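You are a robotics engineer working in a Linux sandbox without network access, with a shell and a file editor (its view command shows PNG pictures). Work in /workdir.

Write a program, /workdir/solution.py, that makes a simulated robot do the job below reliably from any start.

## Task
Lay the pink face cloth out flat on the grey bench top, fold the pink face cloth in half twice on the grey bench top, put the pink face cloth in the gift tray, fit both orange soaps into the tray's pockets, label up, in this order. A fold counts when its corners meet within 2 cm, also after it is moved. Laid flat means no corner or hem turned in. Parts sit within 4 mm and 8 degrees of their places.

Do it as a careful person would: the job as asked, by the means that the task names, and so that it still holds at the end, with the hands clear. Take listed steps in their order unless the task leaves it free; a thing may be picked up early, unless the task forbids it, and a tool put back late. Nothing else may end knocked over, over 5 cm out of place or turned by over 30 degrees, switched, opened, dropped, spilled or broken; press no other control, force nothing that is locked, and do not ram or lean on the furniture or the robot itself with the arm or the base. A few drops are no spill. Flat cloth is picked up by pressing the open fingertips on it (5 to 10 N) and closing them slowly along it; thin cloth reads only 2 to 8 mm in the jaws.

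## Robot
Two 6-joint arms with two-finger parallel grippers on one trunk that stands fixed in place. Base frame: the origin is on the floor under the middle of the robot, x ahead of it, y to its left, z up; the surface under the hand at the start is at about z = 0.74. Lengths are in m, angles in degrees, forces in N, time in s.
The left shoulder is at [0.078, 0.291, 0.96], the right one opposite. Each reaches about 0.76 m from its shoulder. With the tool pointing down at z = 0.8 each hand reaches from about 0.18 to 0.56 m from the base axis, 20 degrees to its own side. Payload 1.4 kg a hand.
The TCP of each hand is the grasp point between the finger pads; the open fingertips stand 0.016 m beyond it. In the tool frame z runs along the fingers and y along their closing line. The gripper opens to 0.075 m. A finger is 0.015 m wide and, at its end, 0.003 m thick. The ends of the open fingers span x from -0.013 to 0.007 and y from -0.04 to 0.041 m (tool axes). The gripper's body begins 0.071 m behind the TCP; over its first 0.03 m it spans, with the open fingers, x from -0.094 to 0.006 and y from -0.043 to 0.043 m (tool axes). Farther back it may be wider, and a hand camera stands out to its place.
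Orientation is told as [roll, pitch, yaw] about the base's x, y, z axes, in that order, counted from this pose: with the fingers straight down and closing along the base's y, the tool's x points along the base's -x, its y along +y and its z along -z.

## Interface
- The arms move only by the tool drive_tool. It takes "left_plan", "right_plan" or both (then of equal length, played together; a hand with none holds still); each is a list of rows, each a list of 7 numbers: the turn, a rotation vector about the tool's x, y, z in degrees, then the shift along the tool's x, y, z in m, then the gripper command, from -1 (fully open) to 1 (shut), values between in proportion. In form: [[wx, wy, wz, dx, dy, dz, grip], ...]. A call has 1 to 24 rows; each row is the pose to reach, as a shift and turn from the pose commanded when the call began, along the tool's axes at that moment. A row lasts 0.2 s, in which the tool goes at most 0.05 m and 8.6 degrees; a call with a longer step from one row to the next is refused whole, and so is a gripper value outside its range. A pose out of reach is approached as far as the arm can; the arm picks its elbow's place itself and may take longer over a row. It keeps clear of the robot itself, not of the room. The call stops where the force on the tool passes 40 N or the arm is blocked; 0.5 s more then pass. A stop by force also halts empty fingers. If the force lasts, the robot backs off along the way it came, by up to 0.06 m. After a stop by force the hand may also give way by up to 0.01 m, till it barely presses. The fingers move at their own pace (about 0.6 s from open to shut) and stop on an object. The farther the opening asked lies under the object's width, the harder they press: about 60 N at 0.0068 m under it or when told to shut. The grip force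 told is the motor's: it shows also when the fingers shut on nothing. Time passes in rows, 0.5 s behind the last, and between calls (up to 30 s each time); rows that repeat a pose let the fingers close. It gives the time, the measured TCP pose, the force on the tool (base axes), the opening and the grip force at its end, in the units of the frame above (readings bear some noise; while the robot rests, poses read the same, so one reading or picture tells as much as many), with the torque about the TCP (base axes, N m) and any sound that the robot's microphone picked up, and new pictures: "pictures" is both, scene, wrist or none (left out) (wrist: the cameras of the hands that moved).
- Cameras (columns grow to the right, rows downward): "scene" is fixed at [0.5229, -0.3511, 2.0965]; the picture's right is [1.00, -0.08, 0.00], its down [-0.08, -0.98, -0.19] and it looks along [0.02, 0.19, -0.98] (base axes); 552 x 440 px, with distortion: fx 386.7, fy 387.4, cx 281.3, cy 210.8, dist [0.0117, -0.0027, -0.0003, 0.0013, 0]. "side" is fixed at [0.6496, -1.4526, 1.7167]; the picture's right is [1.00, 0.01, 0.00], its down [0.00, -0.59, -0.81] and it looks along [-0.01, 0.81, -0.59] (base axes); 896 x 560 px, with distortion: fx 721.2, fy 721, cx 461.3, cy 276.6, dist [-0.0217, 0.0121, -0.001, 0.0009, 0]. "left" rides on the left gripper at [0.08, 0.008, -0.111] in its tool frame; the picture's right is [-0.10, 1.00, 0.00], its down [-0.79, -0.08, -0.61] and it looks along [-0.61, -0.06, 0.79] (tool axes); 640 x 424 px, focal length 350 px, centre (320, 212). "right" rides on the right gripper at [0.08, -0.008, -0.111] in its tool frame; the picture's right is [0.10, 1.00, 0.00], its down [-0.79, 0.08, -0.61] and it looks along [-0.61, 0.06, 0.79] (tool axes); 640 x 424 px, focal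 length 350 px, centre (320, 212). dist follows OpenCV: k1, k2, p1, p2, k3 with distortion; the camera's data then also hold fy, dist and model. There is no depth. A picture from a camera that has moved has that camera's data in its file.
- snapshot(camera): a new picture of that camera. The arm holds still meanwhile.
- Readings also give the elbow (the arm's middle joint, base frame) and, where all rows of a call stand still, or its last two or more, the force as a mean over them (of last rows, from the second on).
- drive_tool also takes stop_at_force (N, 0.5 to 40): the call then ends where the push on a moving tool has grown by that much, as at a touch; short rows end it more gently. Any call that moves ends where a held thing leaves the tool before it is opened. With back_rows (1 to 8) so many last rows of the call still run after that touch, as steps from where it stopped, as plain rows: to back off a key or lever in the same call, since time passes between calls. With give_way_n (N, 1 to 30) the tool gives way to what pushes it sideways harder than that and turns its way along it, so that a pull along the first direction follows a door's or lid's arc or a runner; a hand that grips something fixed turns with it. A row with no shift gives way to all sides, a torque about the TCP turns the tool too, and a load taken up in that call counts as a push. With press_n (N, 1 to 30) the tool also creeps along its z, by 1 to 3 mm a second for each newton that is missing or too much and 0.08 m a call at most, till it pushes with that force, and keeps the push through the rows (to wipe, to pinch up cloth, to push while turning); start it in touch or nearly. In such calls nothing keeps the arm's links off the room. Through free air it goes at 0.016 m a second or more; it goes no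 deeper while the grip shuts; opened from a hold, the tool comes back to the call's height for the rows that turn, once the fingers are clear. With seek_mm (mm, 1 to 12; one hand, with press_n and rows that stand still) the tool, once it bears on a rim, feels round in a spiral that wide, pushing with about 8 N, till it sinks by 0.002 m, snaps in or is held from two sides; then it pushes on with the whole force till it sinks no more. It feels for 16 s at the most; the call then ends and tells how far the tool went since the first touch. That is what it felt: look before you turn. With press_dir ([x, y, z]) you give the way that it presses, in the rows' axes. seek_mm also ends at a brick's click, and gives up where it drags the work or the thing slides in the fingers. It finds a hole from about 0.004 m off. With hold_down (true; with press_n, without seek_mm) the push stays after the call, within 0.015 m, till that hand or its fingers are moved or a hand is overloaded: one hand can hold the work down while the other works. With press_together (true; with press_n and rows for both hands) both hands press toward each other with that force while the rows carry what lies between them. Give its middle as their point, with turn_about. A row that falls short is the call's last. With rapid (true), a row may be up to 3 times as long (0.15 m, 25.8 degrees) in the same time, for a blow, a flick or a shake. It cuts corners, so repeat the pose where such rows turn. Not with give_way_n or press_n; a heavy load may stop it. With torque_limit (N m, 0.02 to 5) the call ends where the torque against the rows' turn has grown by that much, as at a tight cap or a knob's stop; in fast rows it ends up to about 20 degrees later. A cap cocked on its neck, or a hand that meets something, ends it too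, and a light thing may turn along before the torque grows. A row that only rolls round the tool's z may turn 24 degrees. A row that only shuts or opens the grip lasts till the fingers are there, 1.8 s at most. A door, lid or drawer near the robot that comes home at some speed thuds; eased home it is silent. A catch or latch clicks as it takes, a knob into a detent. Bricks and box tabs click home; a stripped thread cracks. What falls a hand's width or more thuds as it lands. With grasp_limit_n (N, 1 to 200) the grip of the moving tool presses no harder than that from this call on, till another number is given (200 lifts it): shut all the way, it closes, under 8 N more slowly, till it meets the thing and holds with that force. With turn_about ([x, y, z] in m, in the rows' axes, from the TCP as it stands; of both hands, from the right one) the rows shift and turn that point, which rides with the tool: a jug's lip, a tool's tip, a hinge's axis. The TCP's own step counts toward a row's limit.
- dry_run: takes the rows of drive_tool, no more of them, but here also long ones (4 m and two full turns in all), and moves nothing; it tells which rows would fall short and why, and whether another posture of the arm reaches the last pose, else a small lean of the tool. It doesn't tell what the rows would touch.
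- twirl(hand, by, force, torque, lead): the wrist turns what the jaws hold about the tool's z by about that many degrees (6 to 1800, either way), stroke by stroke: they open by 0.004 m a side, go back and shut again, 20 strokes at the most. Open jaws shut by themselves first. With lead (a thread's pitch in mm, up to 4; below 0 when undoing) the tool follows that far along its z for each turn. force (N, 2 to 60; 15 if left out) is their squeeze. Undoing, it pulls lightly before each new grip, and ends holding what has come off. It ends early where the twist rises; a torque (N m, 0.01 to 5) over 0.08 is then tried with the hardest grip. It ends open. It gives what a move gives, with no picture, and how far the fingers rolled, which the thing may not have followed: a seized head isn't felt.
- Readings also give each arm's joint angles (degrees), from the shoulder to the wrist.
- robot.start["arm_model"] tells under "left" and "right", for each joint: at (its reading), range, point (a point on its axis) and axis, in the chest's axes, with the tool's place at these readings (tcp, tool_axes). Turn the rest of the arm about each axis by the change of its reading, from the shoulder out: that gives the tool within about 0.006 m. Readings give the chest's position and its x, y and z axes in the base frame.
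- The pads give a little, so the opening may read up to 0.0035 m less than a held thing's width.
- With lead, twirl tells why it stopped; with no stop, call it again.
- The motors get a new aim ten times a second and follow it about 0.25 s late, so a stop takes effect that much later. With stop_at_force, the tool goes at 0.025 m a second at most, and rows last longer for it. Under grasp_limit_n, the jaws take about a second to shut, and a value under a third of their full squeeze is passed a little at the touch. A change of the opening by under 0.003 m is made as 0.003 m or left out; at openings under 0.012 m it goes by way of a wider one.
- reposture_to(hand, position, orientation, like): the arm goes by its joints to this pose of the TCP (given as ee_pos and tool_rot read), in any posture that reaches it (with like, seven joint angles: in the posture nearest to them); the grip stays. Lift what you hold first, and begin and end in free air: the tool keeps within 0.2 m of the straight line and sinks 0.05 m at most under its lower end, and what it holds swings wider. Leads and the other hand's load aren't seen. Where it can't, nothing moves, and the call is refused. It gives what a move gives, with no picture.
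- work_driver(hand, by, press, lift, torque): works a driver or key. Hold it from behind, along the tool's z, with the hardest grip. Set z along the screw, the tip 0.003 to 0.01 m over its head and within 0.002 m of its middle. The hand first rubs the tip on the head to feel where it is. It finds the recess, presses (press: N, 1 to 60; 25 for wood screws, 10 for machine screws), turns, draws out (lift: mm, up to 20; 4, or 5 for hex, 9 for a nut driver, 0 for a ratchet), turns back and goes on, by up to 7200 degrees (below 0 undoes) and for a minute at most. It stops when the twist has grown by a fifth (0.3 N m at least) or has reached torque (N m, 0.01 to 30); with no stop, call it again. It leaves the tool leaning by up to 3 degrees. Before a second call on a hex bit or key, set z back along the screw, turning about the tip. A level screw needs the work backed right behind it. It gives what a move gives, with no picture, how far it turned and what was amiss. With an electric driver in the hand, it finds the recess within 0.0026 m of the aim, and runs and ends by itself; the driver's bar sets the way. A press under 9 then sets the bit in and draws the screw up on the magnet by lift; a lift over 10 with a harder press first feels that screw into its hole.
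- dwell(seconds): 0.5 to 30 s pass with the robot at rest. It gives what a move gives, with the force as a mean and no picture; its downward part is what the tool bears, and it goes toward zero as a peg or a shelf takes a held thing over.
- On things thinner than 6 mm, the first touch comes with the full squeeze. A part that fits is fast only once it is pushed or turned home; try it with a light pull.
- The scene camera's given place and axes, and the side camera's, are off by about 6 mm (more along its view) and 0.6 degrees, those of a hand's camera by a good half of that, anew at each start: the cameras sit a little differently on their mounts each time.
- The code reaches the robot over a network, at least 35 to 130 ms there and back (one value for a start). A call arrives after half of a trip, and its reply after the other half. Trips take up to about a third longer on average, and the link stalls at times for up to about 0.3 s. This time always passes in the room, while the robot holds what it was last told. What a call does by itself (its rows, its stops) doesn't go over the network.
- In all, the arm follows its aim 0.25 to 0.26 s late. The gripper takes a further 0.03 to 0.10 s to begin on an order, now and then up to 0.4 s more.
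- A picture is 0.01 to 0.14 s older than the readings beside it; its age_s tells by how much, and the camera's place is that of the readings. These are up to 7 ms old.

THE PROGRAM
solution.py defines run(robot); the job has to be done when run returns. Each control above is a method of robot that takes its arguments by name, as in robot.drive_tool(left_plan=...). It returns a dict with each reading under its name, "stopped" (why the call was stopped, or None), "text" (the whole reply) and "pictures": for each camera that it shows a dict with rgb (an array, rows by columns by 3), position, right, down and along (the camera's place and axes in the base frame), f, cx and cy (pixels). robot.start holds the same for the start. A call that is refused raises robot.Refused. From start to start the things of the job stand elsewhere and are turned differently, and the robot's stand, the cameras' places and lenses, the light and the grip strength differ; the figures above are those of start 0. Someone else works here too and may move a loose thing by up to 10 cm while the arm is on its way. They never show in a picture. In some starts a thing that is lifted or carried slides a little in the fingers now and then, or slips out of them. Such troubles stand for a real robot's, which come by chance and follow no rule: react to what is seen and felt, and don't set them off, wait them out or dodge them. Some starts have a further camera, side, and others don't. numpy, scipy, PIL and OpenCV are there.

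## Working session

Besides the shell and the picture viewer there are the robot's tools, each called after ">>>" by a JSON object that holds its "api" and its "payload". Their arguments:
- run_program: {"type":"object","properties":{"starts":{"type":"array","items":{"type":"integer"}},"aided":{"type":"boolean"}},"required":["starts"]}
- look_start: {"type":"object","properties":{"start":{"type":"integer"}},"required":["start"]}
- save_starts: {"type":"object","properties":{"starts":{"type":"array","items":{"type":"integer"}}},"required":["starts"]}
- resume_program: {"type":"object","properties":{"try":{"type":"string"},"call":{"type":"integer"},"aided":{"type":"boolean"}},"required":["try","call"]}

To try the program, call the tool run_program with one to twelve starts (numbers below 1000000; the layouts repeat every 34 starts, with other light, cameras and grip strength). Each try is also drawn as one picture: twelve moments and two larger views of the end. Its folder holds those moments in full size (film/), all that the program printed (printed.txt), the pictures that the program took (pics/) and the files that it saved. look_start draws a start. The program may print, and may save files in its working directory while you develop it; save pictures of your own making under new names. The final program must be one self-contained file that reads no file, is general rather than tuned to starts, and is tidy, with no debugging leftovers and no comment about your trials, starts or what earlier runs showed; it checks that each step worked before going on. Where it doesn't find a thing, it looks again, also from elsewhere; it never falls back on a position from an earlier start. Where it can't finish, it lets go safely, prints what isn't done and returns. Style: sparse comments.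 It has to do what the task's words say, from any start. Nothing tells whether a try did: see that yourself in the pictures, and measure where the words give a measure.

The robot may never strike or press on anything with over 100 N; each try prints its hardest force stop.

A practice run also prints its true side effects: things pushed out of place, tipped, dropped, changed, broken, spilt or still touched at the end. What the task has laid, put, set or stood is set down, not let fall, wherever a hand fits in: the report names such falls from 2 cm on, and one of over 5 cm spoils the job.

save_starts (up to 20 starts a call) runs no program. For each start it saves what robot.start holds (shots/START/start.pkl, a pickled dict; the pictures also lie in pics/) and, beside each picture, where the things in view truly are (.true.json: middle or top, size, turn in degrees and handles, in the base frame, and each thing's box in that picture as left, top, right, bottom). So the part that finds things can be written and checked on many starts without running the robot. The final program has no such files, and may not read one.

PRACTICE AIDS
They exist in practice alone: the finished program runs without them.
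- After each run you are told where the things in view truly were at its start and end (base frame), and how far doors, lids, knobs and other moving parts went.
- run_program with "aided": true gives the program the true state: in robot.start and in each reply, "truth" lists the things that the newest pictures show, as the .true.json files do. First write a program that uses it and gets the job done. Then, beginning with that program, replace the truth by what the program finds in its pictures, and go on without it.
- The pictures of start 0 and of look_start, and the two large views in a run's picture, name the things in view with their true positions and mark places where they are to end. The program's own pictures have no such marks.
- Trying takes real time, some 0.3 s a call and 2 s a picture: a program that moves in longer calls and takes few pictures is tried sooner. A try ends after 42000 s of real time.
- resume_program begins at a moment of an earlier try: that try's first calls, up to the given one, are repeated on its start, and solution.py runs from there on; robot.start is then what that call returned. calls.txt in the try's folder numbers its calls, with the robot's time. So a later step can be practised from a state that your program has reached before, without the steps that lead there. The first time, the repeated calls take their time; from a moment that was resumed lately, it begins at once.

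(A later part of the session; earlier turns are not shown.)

View /workdir/v/m0.png

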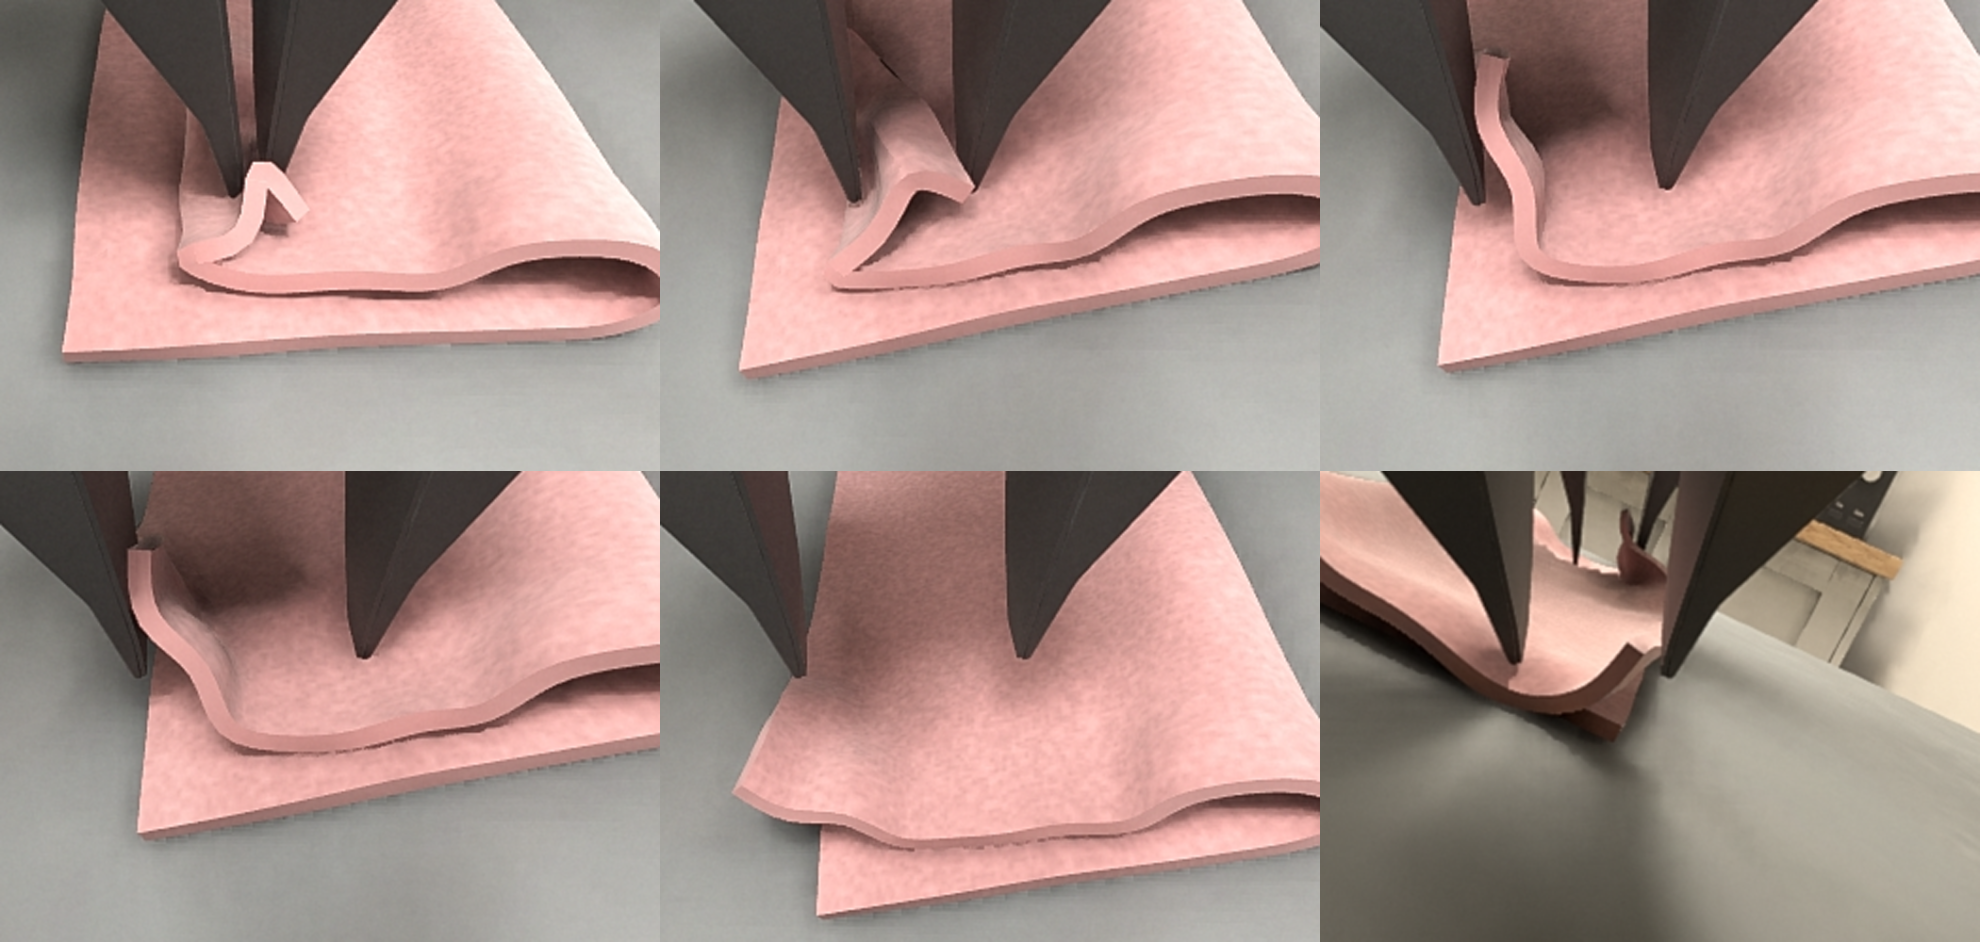

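```bash
cd /workdir; ls; ls src runs | head -120; wc -l src/*.py; cat mk.sh
```

```text
__pycache__
al.py
an.py
an2.py
an3.py
an4.py
an5.py
an6.py
an7.py
an8.py
an9.py
bt.py
cd.py
cr.py
cs.py
e1.py
e2.py
e3.py
e4.py
e5.py
e6.py
ex.py
f1.py
f1v.py
f2.py
f3.py
fake.py
fm.py
geo.py
h2.py
jv.py
keys.py
kin.py
lib0.py
lib1.py
log.txt
mk.sh
mm.py
mont.py
ov.py
pics
pk.py
pv.py
r1.py
r2.py
r3.py
r4.py
runs
seg.sh
shots
shots.json
sm.sh
sm2.sh
solution.py
src
start0
sv.py
t1.py
t10.py
t11.py
t12.py
t2.py
t3.py
t4.py
t5.py
t6.py
t7.py
t8.py
t9.py
t_scene.py
t_tips.py
tl.py
tr.sh
v
vv.py
vw.py
vw2.py
wv.py
runs:
003_start0
004_start0
004_start26
004_start7
005_start0
005_start1
005_start11
005_start17
005_start20
005_start21
005_start22
005_start26
005_start33
005_start4
005_start7
005_start8
006_start0
006_start1
006_start11
006_start17
006_start20
006_start21
006_start22
006_start26
006_start33
006_start4
006_start7
006_start8
007_start0
007_start1
007_start11
007_start17
007_start20
007_start21
007_start22
007_start26
007_start33
007_start4
007_start7
007_start8
008_start0
008_start1
008_start2
008_start3
008_start4
008_start5
009_start10
009_start12
009_start19
009_start2
009_start22
009_start26
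009_start3
009_start33
009_start4
009_start5
009_start8
009_start9
010_start10
010_start12
010_start19
010_start2
010_start22
010_start26
010_start3
010_start33
010_start4
010_start5
010_start8
010_start9
011_start0
011_start1
011_start13
011_start16
011_start19
011_start28
011_start33
011_start8
012_start0
012_start1
012_start13
012_start16
012_start19
012_start22
013_start10
013_start12
013_start19
013_start2
013_start22
013_start26
013_start3
013_start33
013_start4
013_start5
013_start8
013_start9
014_start10
014_start12
014_start19
014_start2
014_start22
014_start26
014_start3
014_start33
014_start4
014_start5
014_start8
014_start9
015_start4
016_start10
016_start12
016_start19
016_start2
016_start22
016_start26
016_start3
016_start33
016_start4
016_start5
   204 src/a_base.py
   250 src/b_vision.py
   256 src/c_rig.py
   197 src/d_things.py
   618 src/e_cloth.py
   200 src/f_soap.py
    21 src/x10.py
     6 src/x11.py
    38 src/x12.py
    30 src/x13.py
    16 src/x14.py
    34 src/x15.py
    30 src/x16.py
     7 src/x17.py
    14 src/x18.py
    35 src/x19.py
    50 src/x20.py
    33 src/x21.py
    39 src/x22.py
    55 src/x23.py
    22 src/x24.py
    54 src/x25.py
    67 src/x26.py
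    56 src/x27.py
    20 src/x28.py
    20 src/x29.py
    21 src/x9.py
    94 src/z_dev.py
  2487 total
#!/bin/sh
cd /workdir; cat src/a_base.py src/b_vision.py src/c_rig.py $(ls src/d_*.py 2>/dev/null) src/e_cloth.py $(ls src/f_*.py 2>/dev/null) src/z_dev.py keys.py "$@" > solution.py
```

```bash
cd /workdir; cat src/e_cloth.py
```

```text
# ---------------------------------------------------------------- the cloth

# The height of the cloth's silhouette by its layers; 3 stands for a heap.
EDGE = {1: 0.003, 2: 0.013, 3: 0.009, 4: 0.02}
BED_LEVEL = TRAY[2] + BED[2]


class Spot:
    """A pinch at `at`, steered by the outline's point `mark`.

    At an edge, one finger pins the cloth there while the other sweeps the edge `inward` against it;
    the hand leans as it closes, so that the sweeping finger stays `step` below the pinning one.
    """

    def __init__(self, at, mark, R, inward=None, step=0.0, trim=0.0):
        self.at, self.mark, self.R, self.inward, self.step, self.trim = at, mark, R, inward, step, trim

    def pads(self, pose, width):
        """The ends of the pinning and of the sweeping finger."""
        p, R = pose
        half = width / 2 * R[:, 1] * np.sign(R[:2, 1] @ self.inward)
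        return tips(p, R) + half, tips(p, R) - half

    def stop(self, width, height, rock=0.0):
        """The fingertips' middle at an opening, with the lower one at a height, and the orientation."""
        if self.inward is None:
            return self.at, height, width, self.R
        lean = self.trim + math.asin(min((self.step + rock) / max(width, 0.016), 0.64))
        R = turn_of(-lean * np.r_[left_of(self.inward), 0]) @ self.R
        back = width / 2 * R[:2, 1] * np.sign(R[:2, 1] @ self.inward)
        return self.at - back, height + width / 2 * abs(R[2, 1]), width, R


def pair_of_grasps(places, options, room):
    """The cheapest orientations for both hands that keep them apart: (cost, orientations), or None."""
    left, right = (options[h][:50] for h in HANDS)
    for cost, *turns in sorted(((a[0] + b[0], a[1], b[1]) for a in left for b in right), key=lambda p: p[0]):
        if gap_between(*[(over(places[h], 0, R), R) for h, R in zip(HANDS, turns)]) > room:
            return cost, dict(zip(HANDS, turns))
    return None


def swing_of(point, centre, to):
    """How far the cloth turns, like a trailer, when it is dragged by a point, and how much it may buckle."""
    angle = wrap(bearing(centre - point) - bearing(point - to))
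    left = math.atan(math.tan(math.radians(angle / 2)) * math.exp(-norm(to - point) / 0.25))
    return 2 * math.degrees(left) - angle, max(abs(angle) - 65, 0)


class Cloth:
    def __init__(self, rig):
        self.rig = rig
        self.shift = {h: np.zeros(2) for h in HANDS}
        self.floor = dict.fromkeys(HANDS, 0.0)
        self.sighted = set()
        self.tried, self.doubled = [], []
        self.tray = None
        self.near = np.array([0.31, 0.15])
        self.ahead = np.array([1.0, 0.0])
        self.spine = left_of(self.ahead)

    def place(self, x, y):
        """A point of the work area, counted from the middle of its near side."""
        return self.near + x * self.ahead + y * left_of(self.ahead)

    def look(self):
        """The cloth's outline, with the hands out of the way; also keeps the work area clear of the tray."""
        self.tray = self.rig.search(find_tray, 'the tray')
        outline = self.rig.search(find_cloth, 'the cloth')
        self.near[1] = np.clip(points_of(self.tray, CUBE * TRAY)[:, 1].max() + 0.2, 0.15, 0.26)
        dev_outline(outline)  #DEV
        return outline

    def sight(self, hand, points, mark, radius=0.035, search=0.04, z=0.003):
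        """Update where this hand finds what an outline shows; returns the change, or None."""
        change = match_outline(self.rig.hand_view(hand), points + self.shift[hand], mark + self.shift[hand],
                               radius, search if hand in self.sighted else 0.06, z)
        log('  sight', hand, None if change is None else (change * 1000).round(), (self.shift[hand] * 1000).round(), DBG.pop('match', ''))  #DEV
        if change is not None:
            self.shift[hand] = self.shift[hand] + change
            self.sighted.add(hand)
            for other in set(HANDS) - self.sighted:
                self.shift[other] = 0.7 * self.shift[hand]
        return change

    def paths(self, ways, turns=None):
        """Poses that take the fingertips through stops (xy, height, opening, orientation), the wrists leaning apart."""
        paths = {h: [] for h in ways}
        for stops in zip(*ways.values()):
            axis = np.r_[left_of(unit(stops[0][0] - stops[-1][0])), 0]
            for tilt in np.radians(np.arange(0, 25, 2)):
                poses = [leaning(h, stop[0] + self.shift[h], stop[1],
                                 turn_of(SIGN[h] * tilt * axis) @ (stop[3] if len(stop) > 3 else turns[h]))
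                         for h, stop in zip(ways, stops)]
                if len(poses) < 2 or gap_between(*poses) > 0.028:
                    break
            for hand, pose, stop in zip(ways, poses, stops):
                paths[hand].append((*pose, stop[2] if len(stop) > 2 else None))
        return paths

    def hover(self, shape, spots, width, layers, radius=0.035):
        """Bring the open fingers over the spots as the hands' own cameras see them."""
        rig, height = self.rig, 0.014 + 0.005 * layers

        def above(z):
            return self.paths({h: [s.stop(width, z)] for h, s in spots.items()})

        high = {h: path[0][:2] for h, path in above(height + 0.055).items()}
        if not rig.travel(high, width, then=above(height + 0.022), hold=1, pictures='wrist'):
            return False
        for look in range(3):
            changes = [self.sight(h, shape, s.mark, radius, z=EDGE[layers]) for h, s in spots.items()]
            if any(c is None for c in changes):
                self.shift, self.sighted = {h: np.zeros(2) for h in HANDS}, set()
                return False
            if look and max(map(norm, changes)) < 0.008:
                break
            if not rig.move(above(height), step=0.012, hold=1, check=True):
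                return False
            rig.settle(list(spots), 0.003, 2)
            rig.stay(list(spots), pictures='wrist')
        return True

    def gauge(self, hand, shape, spot, layers):
        """Note the point of the cloth on which the inner finger has come down; returns how far it is off."""
        p, R = self.rig.pose(hand)
        pad = spot.pads((p, R), self.rig.width(hand))[0]
        level = pad[2] + min(0.007 * R[2, 0], -0.013 * R[2, 0]) - BENCH
        self.floor[hand] = level - 0.0015 * layers
        change = self.sight(hand, shape, spot.mark, 0.022, 0.02, level + EDGE[layers] - EDGE[1])
        if change is not None and layers > 1:
            # The finger's dent bends the edges ahead, so only the nearest one is trusted.
            self.shift[hand] = self.shift[hand] - change + (change @ spot.inward) * spot.inward
        off, spot.at = pad[:2] - self.shift[hand] - spot.at, pad[:2] - self.shift[hand]
        log(f'  gauge {hand[0]} in={off @ spot.inward * 1000:.1f} side={off @ left_of(spot.inward) * 1000:.1f} level={level * 1000:.1f}')  #DEV
        return off

    def pinch(self, shape, spots, width, layers=1, exact=False, push=6.0, level=0.0):
        """Pinch the cloth at the spots; False if it is not there or not caught."""
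        rig = self.rig
        if not self.hover(shape, spots, width, layers):
            return False

        def close(hands, widths, lift=0.0, rock=0.0, **options):
            paths = self.paths({h: [s.stop(w, level + lift + 0.001, rock) for w in widths] for h, s in spots.items()})
            return rig.move({h: paths[h] for h in hands}, **options)

        def touch(rock, finger, **options):
            """Bear down on one finger alone; returns the heights at which it is read."""
            close(spots, [width], 0.003 if finger else 0.003 * layers, rock, step=0.008)
            close(spots, [width], 0.0, rock, push=4.0, hold=2, **options)
            dev_show(rig, list(spots), 'touch')  #DEV
            return {h: s.pads(rig.pose(h), width)[finger][2] for h, s in spots.items()}

        if exact:
            bench, clear = touch(0.007, 1), 0.004 + 0.005 * layers
            for tries in range(3):
                shifts, wanted = dict(self.shift), {h: s.at for h, s in spots.items()}
                close(spots, [width], clear, -0.005, step=0.012)
                cloth = touch(-0.005, 0, pictures='wrist')
                offs = {h: self.gauge(h, shape, s, layers) for h, s in spots.items()}
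                if tries == 2 or all(abs(offs[h] @ s.inward) < 0.006 and norm(offs[h]) < 0.01 for h, s in spots.items()):
                    break
                log('NOTE again')  #DEV
                close(spots, [width], clear, -0.005, step=0.012)
                for hand, spot in spots.items():
                    spot.at, self.shift[hand] = wanted[hand], shifts[hand] - 0.8 * offs[hand]
            bias = 0.001 if layers < 4 else -0.003
            for hand, spot in spots.items():
                spot.trim = np.clip(cloth[hand] - bench[hand] - spot.step - bias, -0.005, 0.005) / width
                log(f'  LEVEL {hand[0]} layers={layers} bench={(bench[hand] - BENCH) * 1000:.1f} step={(cloth[hand] - bench[hand]) * 1000:.1f} trim={math.degrees(spot.trim):.1f}')  #DEV
        elif not close(spots, [width], step=0.008):
            return False
        # Small changes of the opening get lost, so the last one is large.
        widths = [*np.linspace(width, 0.013, math.ceil((width - 0.013) / 0.0045) + 1), 0.0012 * exact]
        if not close(spots, widths, push=push, hold=3):
            close(spots, [0], push=push, hold=2)
        dev_show(rig, list(spots), 'pinch')  #DEV
        slack = [h for h in spots if rig.squeeze(h) < 5]
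        if slack:
            close(slack, [0.008, 0], push=push, hold=3)
            dev_show(rig, slack, 'regrip')  #DEV
        return all(rig.width(h) > 0.001 for h in spots)

    def carry(self, ways, turns=None, step=0.02, **options):
        """Take the fingertips through their stops; False if the cloth is lost on the way."""
        done = self.rig.move(self.paths(ways, turns), step=step, check=True, **options)
        dev_show(self.rig, list(ways), 'carry')  #DEV
        return done and all(self.rig.width(h) > 0.0008 for h in ways)

    def let_go(self):
        """Bring whatever is held down to the bench, open and lift off."""
        rig, width = self.rig, 0.045
        paths = {}
        for hand in HANDS:
            p, R = rig.arms[hand].goal
            if tips(p, R)[2] > BENCH + 0.045 and 0.0008 < rig.width(hand) < 0.025:
                paths[hand] = [(*leaning(hand, tips(p, R)[:2], 0.04, R), None)]
        if paths:
            rig.move(paths)
        poses = {h: rig.arms[h].goal for h in HANDS if rig.arms[h].width < 0.025}
        if poses:
            rig.move({h: [(p + f * width / 2 * abs(R[2, 1]) * UP, R, f * width) for f in (0.3, 0.65, 1)]
                      for h, (p, R) in poses.items()}, hold=1)
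        rig.rise(HANDS, 0.1)

    def attempt(self, step, *details):
        """Make a step, let go whatever comes of it, and look again."""
        if NOW[0] > VAR['cap']: raise TimeoutError  #DEV
        try:
            step(*details)
        except (Failed, self.rig.robot.Refused) as why:
            print(f'A step was cut short: {why}')
            log('NOTE cut short', why)  #DEV
        self.let_go()
        return self.look()

    # Spreading

    def staleness(self, xy):
        return sum(norm(xy - old) < 0.03 for old in self.tried[-10:] + 4 * self.doubled)

    def hems(self, outline):
        """Pairs of corners that may be the ends of one hem: (doubt, corner, next corner), the likeliest first."""
        corners = [c for c in outline.corners if sum(norm(c.xy - old) < 0.045 for old in self.doubled) < 2]
        found = []
        for i, a in enumerate(corners):
            for b in (corners[(i + k) % len(corners)] for k in (1, 2, 3)[:len(corners) - 1]):
                length = norm(b.xy - a.xy)
                doubt = (abs(length - CLOTH) + outline.bulge(a, b)
                         + 0.002 * (max(a.angle - 100, 0) + max(b.angle - 100, 0)))
                if doubt < 0.065 and length < CLOTH + 0.02:
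                    found.append((1000 * doubt + 5 * (self.staleness(a.xy) + self.staleness(b.xy)), a, b))
        return sorted(found, key=lambda f: f[0])

    def lay_stop(self, hand, x, z):
        return self.place(0.025 + x, SIGN[hand] * (CLOTH / 2 - 0.018)), z

    def hem_holds(self, a, b):
        """Ways for both hands to take a hem by its ends: (cost, spots, orientations at the end)."""
        inward = left_of(unit(b.xy - a.xy))
        for pair, by_edge in itertools.product(((a, b), (b, a)), (True, False)):
            ends, side = dict(zip(HANDS, pair)), unit(pair[0].xy - pair[1].xy)
            square = wrap(bearing(left_of(self.ahead)) - bearing(side))
            if abs(square) > 68:
                continue
            if by_edge:
                places = {h: c.xy - SIGN[h] * 0.018 * side + 0.012 * inward for h, c in ends.items()}
                options = {h: grasps(h, places[h] + self.shift[h], along(inward, 7), 20) for h in HANDS}
            else:
                places = {h: c.xy + 0.02 * c.inward for h, c in ends.items()}
                options = {h: grasps(h, places[h] + self.shift[h], across(c.inward), 40) for h, c in ends.items()}
            for hand in HANDS:
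                xy, z = self.lay_stop(hand, 0, 0)
                finals = [tool(yaw_of(R) + square, 12) for _, R in options[hand]]
                options[hand] = [o for o, R in zip(options[hand], finals)
                                 if abs(wrap(yaw_of(R) - bearing(xy - base_of(hand)[:2]))) < 106]
            found = pair_of_grasps(places, options, 0.025)
            if found:
                cost, turns = found
                spots = {h: Spot(places[h] + 0.016 * inward, c.xy, turns[h], inward) if by_edge
                         else Spot(places[h], c.xy, turns[h]) for h, c in ends.items()}
                cost = 0.2 * cost + 0.1 * abs(square) + (0 if by_edge else 15 + 20 * (pair[0] is b))
                yield cost, spots, {h: tool(yaw_of(turns[h]) + square, 12) for h in HANDS}

    def hang_and_lay(self, outline, spots, turns):
        """Lift a hem till the cloth hangs free, then draw it down flat toward the robot."""
        log('LAY', 'corner' if spots['left'].inward is None else 'edge', *[s.mark.round(2) for s in spots.values()])  #DEV

        def ways(*stops):
            return {h: [self.lay_stop(h, x, z) for x, z in stops] for h in HANDS}

        self.tried += [s.mark for s in spots.values()]
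        if not (self.pinch(outline.points, spots, 0.044)
                and self.carry({h: [(s.at, 0.04)] for h, s in spots.items()}, {h: s.R for h, s in spots.items()})):
            return
        doubled = [s.mark for h, s in spots.items() if self.rig.width(h) > 0.0056]
        if doubled:
            log('NOTE doubled')  #DEV
            self.doubled += doubled
            return
        self.doubled = []
        if self.carry(ways((0.15, 0.2), (0.26, 0.31), (0.34, 0.295)), turns, 0.03, hold=3):
< truncated lines 285-361 >
...ls.islice(self.moves(outline), stuck // 2 + 1))
            if not moves:
                raise Failed('no corner of the cloth is within reach')
            move, *details = moves[stuck // 2 % len(moves)]
            before, outline = outline, self.attempt(move, outline, *details)
            stuck = stuck + 1 if outline.is_like(before) else 0
        raise Failed('the cloth does not lie flat')

    # Folding

    def frame_of(self, outline, ahead=None):
        """The outline's corners, near left, near right, far right, far left, and its axes."""
        quad = outline.quad()
        quad = np.roll(quad, -int(np.argmin((quad + np.roll(quad, -1, 0)) @ (self.ahead if ahead is None else ahead))), 0)
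        return quad, unit(quad[2] + quad[3] - quad[0] - quad[1]), unit(quad[0] + quad[3] - quad[1] - quad[2])

    def steady(self, hand, *poses, least=-12):
        """Orientations of one pitch for the fingertips at places (xy, yaw, roll), or None."""
        for pitch in sorted(range(least, 45, 2), key=abs):
            turns = [tool(yaw, pitch, roll) for _, yaw, roll in poses]
            places = [xy + self.shift[hand] for xy, *_ in poses]
            if all(reaches(hand, over(xy + k * unit(xy - base_of(hand)[:2]), z, R), R)
                   for xy, R in zip(places, turns) for k, z in ((-0.006, -0.02), (0.012, 0), (0.012, 0.04))):
                return turns
        return None

    def near_corners(self, outline):
        """The pinches for the first fold, if the flat cloth lies well for it."""
        quad, u, v = self.frame_of(outline)
        if norm((quad[0] + quad[1]) / 2 - self.near) > 0.07 or u @ self.ahead < 0.95:
            return None
        spots = {}
        for hand, corner in zip(HANDS, quad):
            s = SIGN[hand]
            at, yaw = corner - s * 0.022 * v + 0.027 * u, bearing(-s * v)
            turns = self.steady(hand, (at - 0.01 * u, yaw, s * 5), (at + 0.115 * u, yaw, 0), least=14)
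            if not turns:
                return None
            spots[hand] = Spot(at, corner, turns[1], u, 0.003)
        return spots

    def unroll(self, pins, level, width, rock=0.0, push=0.0):
        """Undo a pinch: one finger pins the layers down while the other lets their edge out."""
        def stops(*steps):
            return {h: [s.stop(w, self.floor[h] + level + z, rock * w) for w, z in steps] for h, s in pins.items()}

        widths = np.linspace(0.014, width, math.ceil((width - 0.014) / 0.009) + 1)
        self.carry(stops(*[(w, 0) for w in widths]), hold=1, push=push)
        if push: self.rig.stay(list(pins), pictures='wrist', push=push); dev_state('pinned', *VAR['uv'])  #DEV
        self.carry(stops((width, 0.009), (width, 0.022), (width, 0.047)))

    def lay_on(self, shape, marks, ends, turns, way, layers, sights):
        """Bring held edges down on `ends` by sight, steeply so that nothing slides, and let them unroll.

        Each sight is (search, gain, limit, stops before it). The cameras look along the hem and judge
        that distance poorly, so what they find that way counts only up to the limit, and by the gain.
        """
        rig, start, side = self.rig, dict(self.shift), left_of(way)

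        def approach(*stops, **options):
            return self.carry({h: [(xy - x * way, self.floor[h] + z) for x, z in stops] for h, xy in ends.items()},
                              turns, 0.015, hold=1, **options)

        for search, gain, limit, *stops in sights:
            if not approach(*stops):
                break
            if search < 0.03:
                rig.settle(list(ends), 0.002, 2)
            rig.stay(list(ends), pictures='wrist')
            for hand in ends:
                self.sight(hand, shape, marks[hand], 0.022, search, self.floor[hand] + EDGE[layers] + 0.001)
                aside = (self.shift[hand] - start[hand]) @ side
                self.shift[hand] = self.shift[hand] + (gain * np.clip(aside, -limit, limit) - aside) * side
            dev_track('lay', self, *VAR['uv'])  #DEV
        else:
            level = 0.003 + 0.005 * layers
            pins = {h: Spot(xy - 0.003 * way, None, tool(yaw_of(turns[h]), pitch_of(turns[h])), -way)
                    for h, xy in ends.items()}
            if approach((0.005, 0.018 + 0.008 * layers), (0, 0.004 + 0.008 * layers)):
                self.carry({h: [(*s.stop(0.006, self.floor[h] + level)[:2], None, s.R)] for h, s in pins.items()},
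                           None, 0.008, hold=1)
                self.unroll(pins, level, 0.04 + 0.006 * layers, -0.3)
        self.shift = start

    def first_fold(self, outline):
        """Lift the near hem till the rest has slid closer, then lay it on the far hem."""
        log('FOLD1')  #DEV
        quad, u, v = self.frame_of(outline)
        dev_order(quad); VAR['uv'] = u, v  #DEV
        spots = self.near_corners(outline)
        if not self.pinch(quad, spots, 0.039, exact=True):
            return
        slid, ends = quad - 0.115 * u, {}
        marks, turns = dict(zip(HANDS, slid[:1:-1])), {h: s.R for h, s in spots.items()}
        for hand, spot in spots.items():
            # A hem that is not doubled over in the jaws gives less when it is let out.
            grip, single = spot.at - spot.mark, self.rig.width(hand) < 0.004
            short = 0.0237 + 0.35 * grip @ u + 0.005 * SIGN[hand] - 0.003 * single
            # The upper layer is set off to the right, as the inner layers creep out in the second fold.
            ends[hand] = marks[hand] - short * u + (grip @ v - 0.0105) * v
            log('BITE', hand, round(1000 * grip @ u), round(1000 * grip @ v), self.rig.width(hand))  #DEV
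        if self.carry({h: [(s.at + 0.003 * u, 0.03), (s.at - 0.04 * u, 0.145)] for h, s in spots.items()}, turns):
            self.lay_on(slid, marks, ends, turns, u, 1, [(0.06, 1, 0.006, (0.11, 0.085), (0.1, 0.06)),
                                                         (0.04, 1, 0.02, (0.062, 0.075), (0.04, 0.068)),
                                                         (0.02, 1, 0.025, (0.022, 0.055), (0.012, 0.04))])

    def second_fold(self, outline, least):
        """Lay the strip's left end on its right one, if the jaws hold a thickness of at `least` that."""
        log('FOLD2')  #DEV
        rig, hand, bite, inset = self.rig, 'left', 0.034, 0.05
        quad, u, v = self.frame_of(outline)
        VAR['uv'] = u, v  #DEV
        left, right = unit(quad[0] - quad[3]), unit(quad[1] - quad[2])
        edge, end = quad[3] + inset * left, quad[2] + inset * right
        turns = self.steady(hand, (edge, bearing(u), 0), (end + bite * v, bearing(u), 20), least=0)
        if not turns:
            return self.slide(quad, self.place(0.09, 0))
        spot = Spot(edge - bite * v, quad[3] + 0.5 * inset * left, turns[0], -v, 0.006)
        if not self.pinch(quad, {hand: spot}, bite + 0.014, 2, True, push=8.0):
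            return
        grip = spot.at - edge
        end = end + grip - (0.003 + 2 * grip @ v) * v - 0.001 * u
        rise = [(spot.at + f * (end - spot.at), z) for f, z in ((0.3, 0.085), (0.45, 0.095))]
        if (self.carry({hand: [(spot.at - 0.004 * v, 0.025, None, spot.stop(0, 0)[3])]}) and rig.width(hand) > least
                and self.carry({hand: rise}, {hand: turns[0]}) and rig.width(hand) > least):
            self.lay_on(quad, {hand: quad[2]}, {hand: end}, {hand: turns[1]}, -v, 2,
                        [(0.06, 0.55, 0.012, (0.062, 0.096)), (0.04, 0.55, 0.012, (0.042, 0.088), (0.022, 0.07)),
                         (0.02, 0.55, 0.012, (0.011, 0.053))])
        else:
            log('NOTE thin', rig.width(hand))  #DEV
            # The lower layer is slipping out: draw the end back taut and let it settle.
            self.carry({hand: [(spot.at + 0.008 * v, 0.04, None, turns[0])]})
            self.carry({hand: [(spot.at + 0.02 * v, 0.04, 0.04), (spot.at + 0.035 * v, 0.05, 0.06)]},
                       {hand: turns[0]}, 0.008)

    # Stowing

    def slide(self, quad, to, level=0.0):
        """Press the open fingers on the folded cloth and shift it as a whole."""
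        log('SLIDE', quad.mean(0), to)  #DEV
        at = quad.mean(0)
        for hand in sorted(HANDS, key=lambda h: norm(at - base_of(h)[:2])):
            yaw = bearing(at - base_of(hand)[:2])
            turns = self.steady(hand, (at, yaw, 0), (to, yaw, 0))
            if turns:
                break
        else:
            raise Failed('the folded cloth is out of reach')
        turn = {hand: turns[0]}
        if (self.hover(quad, {hand: Spot(at, at, turns[0])}, 0.066, 4, 0.07)
                and self.carry({hand: [(at, level + 0.012)]}, turn, 0.01)
                and self.carry({hand: [(at, level + 0.009)]}, turn, push=5.0, hold=1)):
            self.carry({hand: [(to, level + 0.009)]}, turn, 0.01, push=5.0, hold=1)

    def landing(self, tray, turn, rest):
        """For a pinch with the packet's spine `rest` behind it and its middle to the left:
        where it ends in the tray, the way to the spine, and how far the tray reaches that way."""
        trail = heading(bearing(tray[1][:, 0]) + turn)
        end = points_of(tray, BED)[:2] + (HALF_BED - VAR['gap'] - rest[0]) * trail - rest[1] * left_of(trail)
        return end, trail, ((points_of(tray, CUBE * TRAY)[:, :2] - end) @ trail).max()

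    def stow_plan(self, at, inward):
        """How best to pinch the packet at a place and land it: (orientation, turn in the tray), or None."""
        hand, plans, yaw = 'right', [], bearing(inward) - 90
        for turn in (0, 90, 180, 270):
            end, trail, wall = self.landing(self.tray, turn, (0.095, 0.025))
            azimuth, final = bearing(end - base_of(hand)[:2]), bearing(trail) - 90
            if abs(wrap(final - azimuth)) < 100:
                poses = (at - 0.025 * inward, yaw, 8), (at, yaw, 40)
                both = self.steady(hand, *poses, (end, final, 35), (end + wall * trail, final, 40),
                                   (end - 0.025 * trail, final, 10), least=-4)
                turns = both or self.steady(hand, *poses, least=-4)
                if turns:
                    pitch = pitch_of(turns[0])
                    plans.append((abs(pitch) + 50 * (not both) + 0.2 * abs(wrap(final - yaw)) + 100 * wall,
                                  tool(yaw, pitch), turn))
        log('  plans', [(round(c), round(pitch_of(R)), t) for c, R, t in plans])  #DEV
        return min(plans, key=lambda p: p[0])[1:] if plans else None

    def stow(self, outline, bite, least):
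        """Scoop the packet up by its open end and draw it down into the tray."""
        log('STOW', VAR['land'])  #DEV
        rig, hand = self.rig, 'right'
        quad, u, v = self.frame_of(outline, self.spine)
        edge, level = quad[1] + VAR['s3'] * unit(quad[0] - quad[1]), BED_LEVEL * (self.overhang(outline) < 0.04)
        plan = self.stow_plan(edge + bite * u, u)
        if not plan:
            return self.slide(quad, self.place(0.09, -0.06))
        R, turn = plan
        spot = Spot(edge + bite * u, quad[1] + 0.03 * v, R, u, 0.012)

        def landing(tray):
            rest = 0.138 - (spot.at - edge) @ u, (quad.mean(0) - spot.at) @ v
            end, trail, wall = self.landing(tray, turn, rest)
            Q = rz(math.radians(bearing(trail) - bearing(u))) @ R
            return Spot(end, None, Q, trail, 0.008, spot.trim), wall

        def down(*stops, **options):
            return self.carry({hand: [(end.at + x * end.inward, self.floor[hand] - level + z, None,
                                       end.stop(0, 0, 0.004 * (z > 0.03))[3]) for x, z in stops]}, **options)

        end, _ = landing(self.tray)
        rig.travel({hand: self.paths({hand: [(end.at + 0.02 * end.inward, 0.1, None, end.stop(0, 0)[3])]})[hand][0][:2]},
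                   0.06, hold=1, pictures='wrist')
        shift, view = np.r_[self.shift[hand], 0], rig.hand_view(hand)
        view.hide_pink()
        seen = sight_tray(view, (self.tray[0] + shift, self.tray[1]))
        log('  tray', None if seen is None else (seen[0] - self.tray[0] - shift) * 1000); DBG.clear()  #DEV
        if not self.pinch(quad, {hand: spot}, bite + 0.018, 4, True, 8.0, level):
            return
        rig.stay([hand], pictures='wrist'); dev_state('held', u, v); VAR['uv'] = u, v  #DEV
        if rig.width(hand) < least:
            log('NOTE thin', rig.width(hand))  #DEV
            return self.unroll({hand: spot}, 0.008, bite + 0.012)
        end, wall = landing(self.tray if seen is None else (seen[0] - np.r_[self.shift[hand], 0], seen[1]))
        VAR['uv'] = end.inward, left_of(end.inward)  #DEV
        stops = VAR['lands'][VAR['land']](wall)
        if (self.carry({hand: [(spot.at + x * u, z) for x, z in ((0.005, 0.045), (0.025, 0.095), (0.03, 0.15))]},
                       {hand: spot.stop(0, 0)[3]})
                and down(stops[0], step=0.025, hold=1, pictures='wrist')
                and not dev_state('over', *VAR['uv'])  #DEV
                and down(*stops[1:4], step=0.012, hold=0, pictures='wrist')
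                and not dev_state('mid', *VAR['uv'])  #DEV
                and down(*stops[4:], step=0.01, hold=1, pictures='wrist')):
            dev_state('down', *VAR['uv'])  #DEV
            self.spine = end.inward
            self.unroll({hand: end}, 0.01 + BED_LEVEL - level, bite + 0.008, push=1.5)

    def overhang(self, outline):
        """How far the cloth reaches beyond the tray's bed."""
        local = (outline.points - points_of(self.tray, BED)[:2]) @ self.tray[1][:2, :2]
        return abs(local).max() - HALF_BED

    def fold(self, outline):
        """From any state to a packet on the bench; a cloth that comes undone is spread again."""
        for _ in range(5):
            outline = self.attempt(self.first_fold, self.spread(outline))
            dev_state('fold1', *VAR['uv'])  #DEV
            if not outline.is_folded(1, 0.5):
                continue
            for least in (0.0058, 0.0058, 0.0058, 0.003, 0.003):
                outline = self.attempt(self.second_fold, outline, least)
                dev_state('fold2', self.spine, left_of(self.spine))  #DEV
                if not outline.is_folded(1, 0.5):
                    break
            if outline.is_folded(0.5, 0.5):
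                self.spine = left_of(self.ahead)
                return outline
        raise Failed('the cloth is not folded')

    def put_in(self, outline):
        """Stow the packet; returns the cloth's outline, and whether it lies folded in the tray."""
        for bite, least in ((VAR['d3'], 0.0092), (VAR['d3'] + 0.008, 0.0092), (0.052, 0.007), (0.052, 0.005), (0.052, 0.005)):
            outline = self.attempt(self.stow, outline, bite, least)
            dev_state('stow', self.spine, left_of(self.spine)); dev_tray(self, outline)  #DEV
            if not outline.is_folded(0.5, 0.5) or self.overhang(outline) < 0.012:
                break
        return outline, outline.is_folded(0.5, 0.5) and self.overhang(outline) < 0.012
```

```bash
cd /workdir; sed -n 283,365p src/e_cloth.py
```

```text
        self.doubled = []
        if self.carry(ways((0.15, 0.2), (0.26, 0.31), (0.34, 0.295)), turns, 0.03, hold=3):
            self.carry(ways((0.34, 0.275), (0.34, 0.275), (0.25, 0.24), (0.16, 0.165), (0.095, 0.09), (0.06, 0.055),
                            (0.035, 0.032), (0.015, 0.017), (0, 0.008)), turns, 0.12, rapid=True)

    def drags_to_bring(self, outline, a, b):
        """Drags by either end of a hem, costed by how well it then lies for both hands."""
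        drags = []
        for corner, other, sign in ((a, b, 1), (b, a, -1)):
            for x in np.arange(0.0, 0.26, 0.03):
                for y in np.arange(-0.13, 0.2, 0.03):
                    to = self.place(x, y)
                    swing, buckle = swing_of(corner.xy, outline.centre, to)
                    if buckle < 20 and norm(to - corner.xy) > 0.05:
                        end = to + rz(math.radians(swing))[:2, :2] @ (other.xy - corner.xy)
                        cost = (norm(to - self.place(0.04, 0.13 * sign)) ** 2
                                + norm(end - self.place(0.04, -0.13 * sign)) ** 2
                                + 20 * min((end - self.near) @ self.ahead + 0.03, 0) ** 2)
                        drags.append((cost + 0.01 * self.staleness(corner.xy) + 0.001 * buckle, corner, to))
        return drags

    def drags_to_open(self, outline):
        """Long outward drags, by the corners that look most like the cloth's own."""
        drags = []
        for corner in outline.corners:
            for x, y, cost in ((-0.03, 0.12, 0), (-0.03, 0.04, 3), (0, -0.12, 15), (0.24, 0.17, 45), (0.2, -0.1, 55)):
                to = self.place(x, y)
                way = to - corner.xy
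                if norm(way) > 0.08:
                    cost += (2 * max(corner.angle - 100, 0) + 15 * self.staleness(corner.xy)
                             + 20 * unit(way) @ corner.inward + 250 * (corner.xy - outline.centre) @ self.ahead
                             + 200 * max(0.23 - norm(way), 0) + 1.5 * swing_of(corner.xy, outline.centre, to)[1])
                    drags.append((cost, corner, to))
        return drags

    def within_reach(self, drags):
        """For each corner its cheapest drag that a hand can make: (hand, spot, where to)."""
        options, done = {}, set()
        for _, corner, to in sorted(drags, key=lambda d: d[0]):
            at = corner.xy + 0.02 * corner.inward
            if corner not in options:
                options[corner] = [(*o, h) for h in HANDS
                                   for o in grasps(h, at + self.shift[h], across(corner.inward), 60)[:1]]
            usable = [o for o in options[corner] if norm(to - base_of(o[2])[:2]) < 0.62]
            if usable and corner not in done:
                done.add(corner)
                _, R, hand = min(usable, key=lambda o: o[0])
                yield hand, Spot(at, corner.xy, R), to

    def drag(self, outline, hand, spot, to):
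        self.tried.append(spot.mark)
        log('PULL', hand, spot.mark, to)  #DEV
        if self.pinch(outline.points, {hand: spot}, 0.044, 3):
            way, azimuth = to - spot.mark, bearing(to - base_of(hand)[:2])
            yaw = wrap(yaw_of(spot.R) - azimuth) + swing_of(spot.mark, outline.centre, to)[0]
            if self.carry({hand: [(spot.at + 0.15 * way, 0.04)]}, {hand: spot.R}, 0.03):
                self.doubled = []
                self.carry({hand: [(spot.at + 0.9 * way, 0.025), (spot.at + way, 0.007)]},
                           {hand: tool(azimuth + np.clip(yaw, -95, 95))}, 0.03)

    def moves(self, outline):
        """The moves that may spread the cloth further, the best first."""
        hems = self.hems(outline) if outline.area > 0.56 * CLOTH ** 2 else []
        holds = [(doubt + cost, *hold) for doubt, *hem in hems[:4] for cost, *hold in self.hem_holds(*hem)]
        log('  holds', [round(h[0]) for h in holds], [round(h[0]) for h in hems])  #DEV
        for cost, *hold in sorted(holds, key=lambda h: h[0])[:3]:
            if cost < hems[0][0] + 55:
                yield self.hang_and_lay, *hold
        for drags in [self.drags_to_bring(outline, *hem[1:]) for hem in hems[:1]] + [self.drags_to_open(outline)]:
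            for drag in self.within_reach(drags):
                yield self.drag, *drag

    def spread(self, outline):
        """Work on the cloth till it lies flat where both hands can fold it."""
        stuck = 0
        for _ in range(VAR['attempts']):
            if outline.is_flat() and self.near_corners(outline):
                return outline
            moves = list(itertools.islice(self.moves(outline), stuck // 2 + 1))
            if not moves:
                raise Failed('no corner of the cloth is within reach')
            move, *details = moves[stuck // 2 % len(moves)]
            before, outline = outline, self.attempt(move, outline, *details)
```

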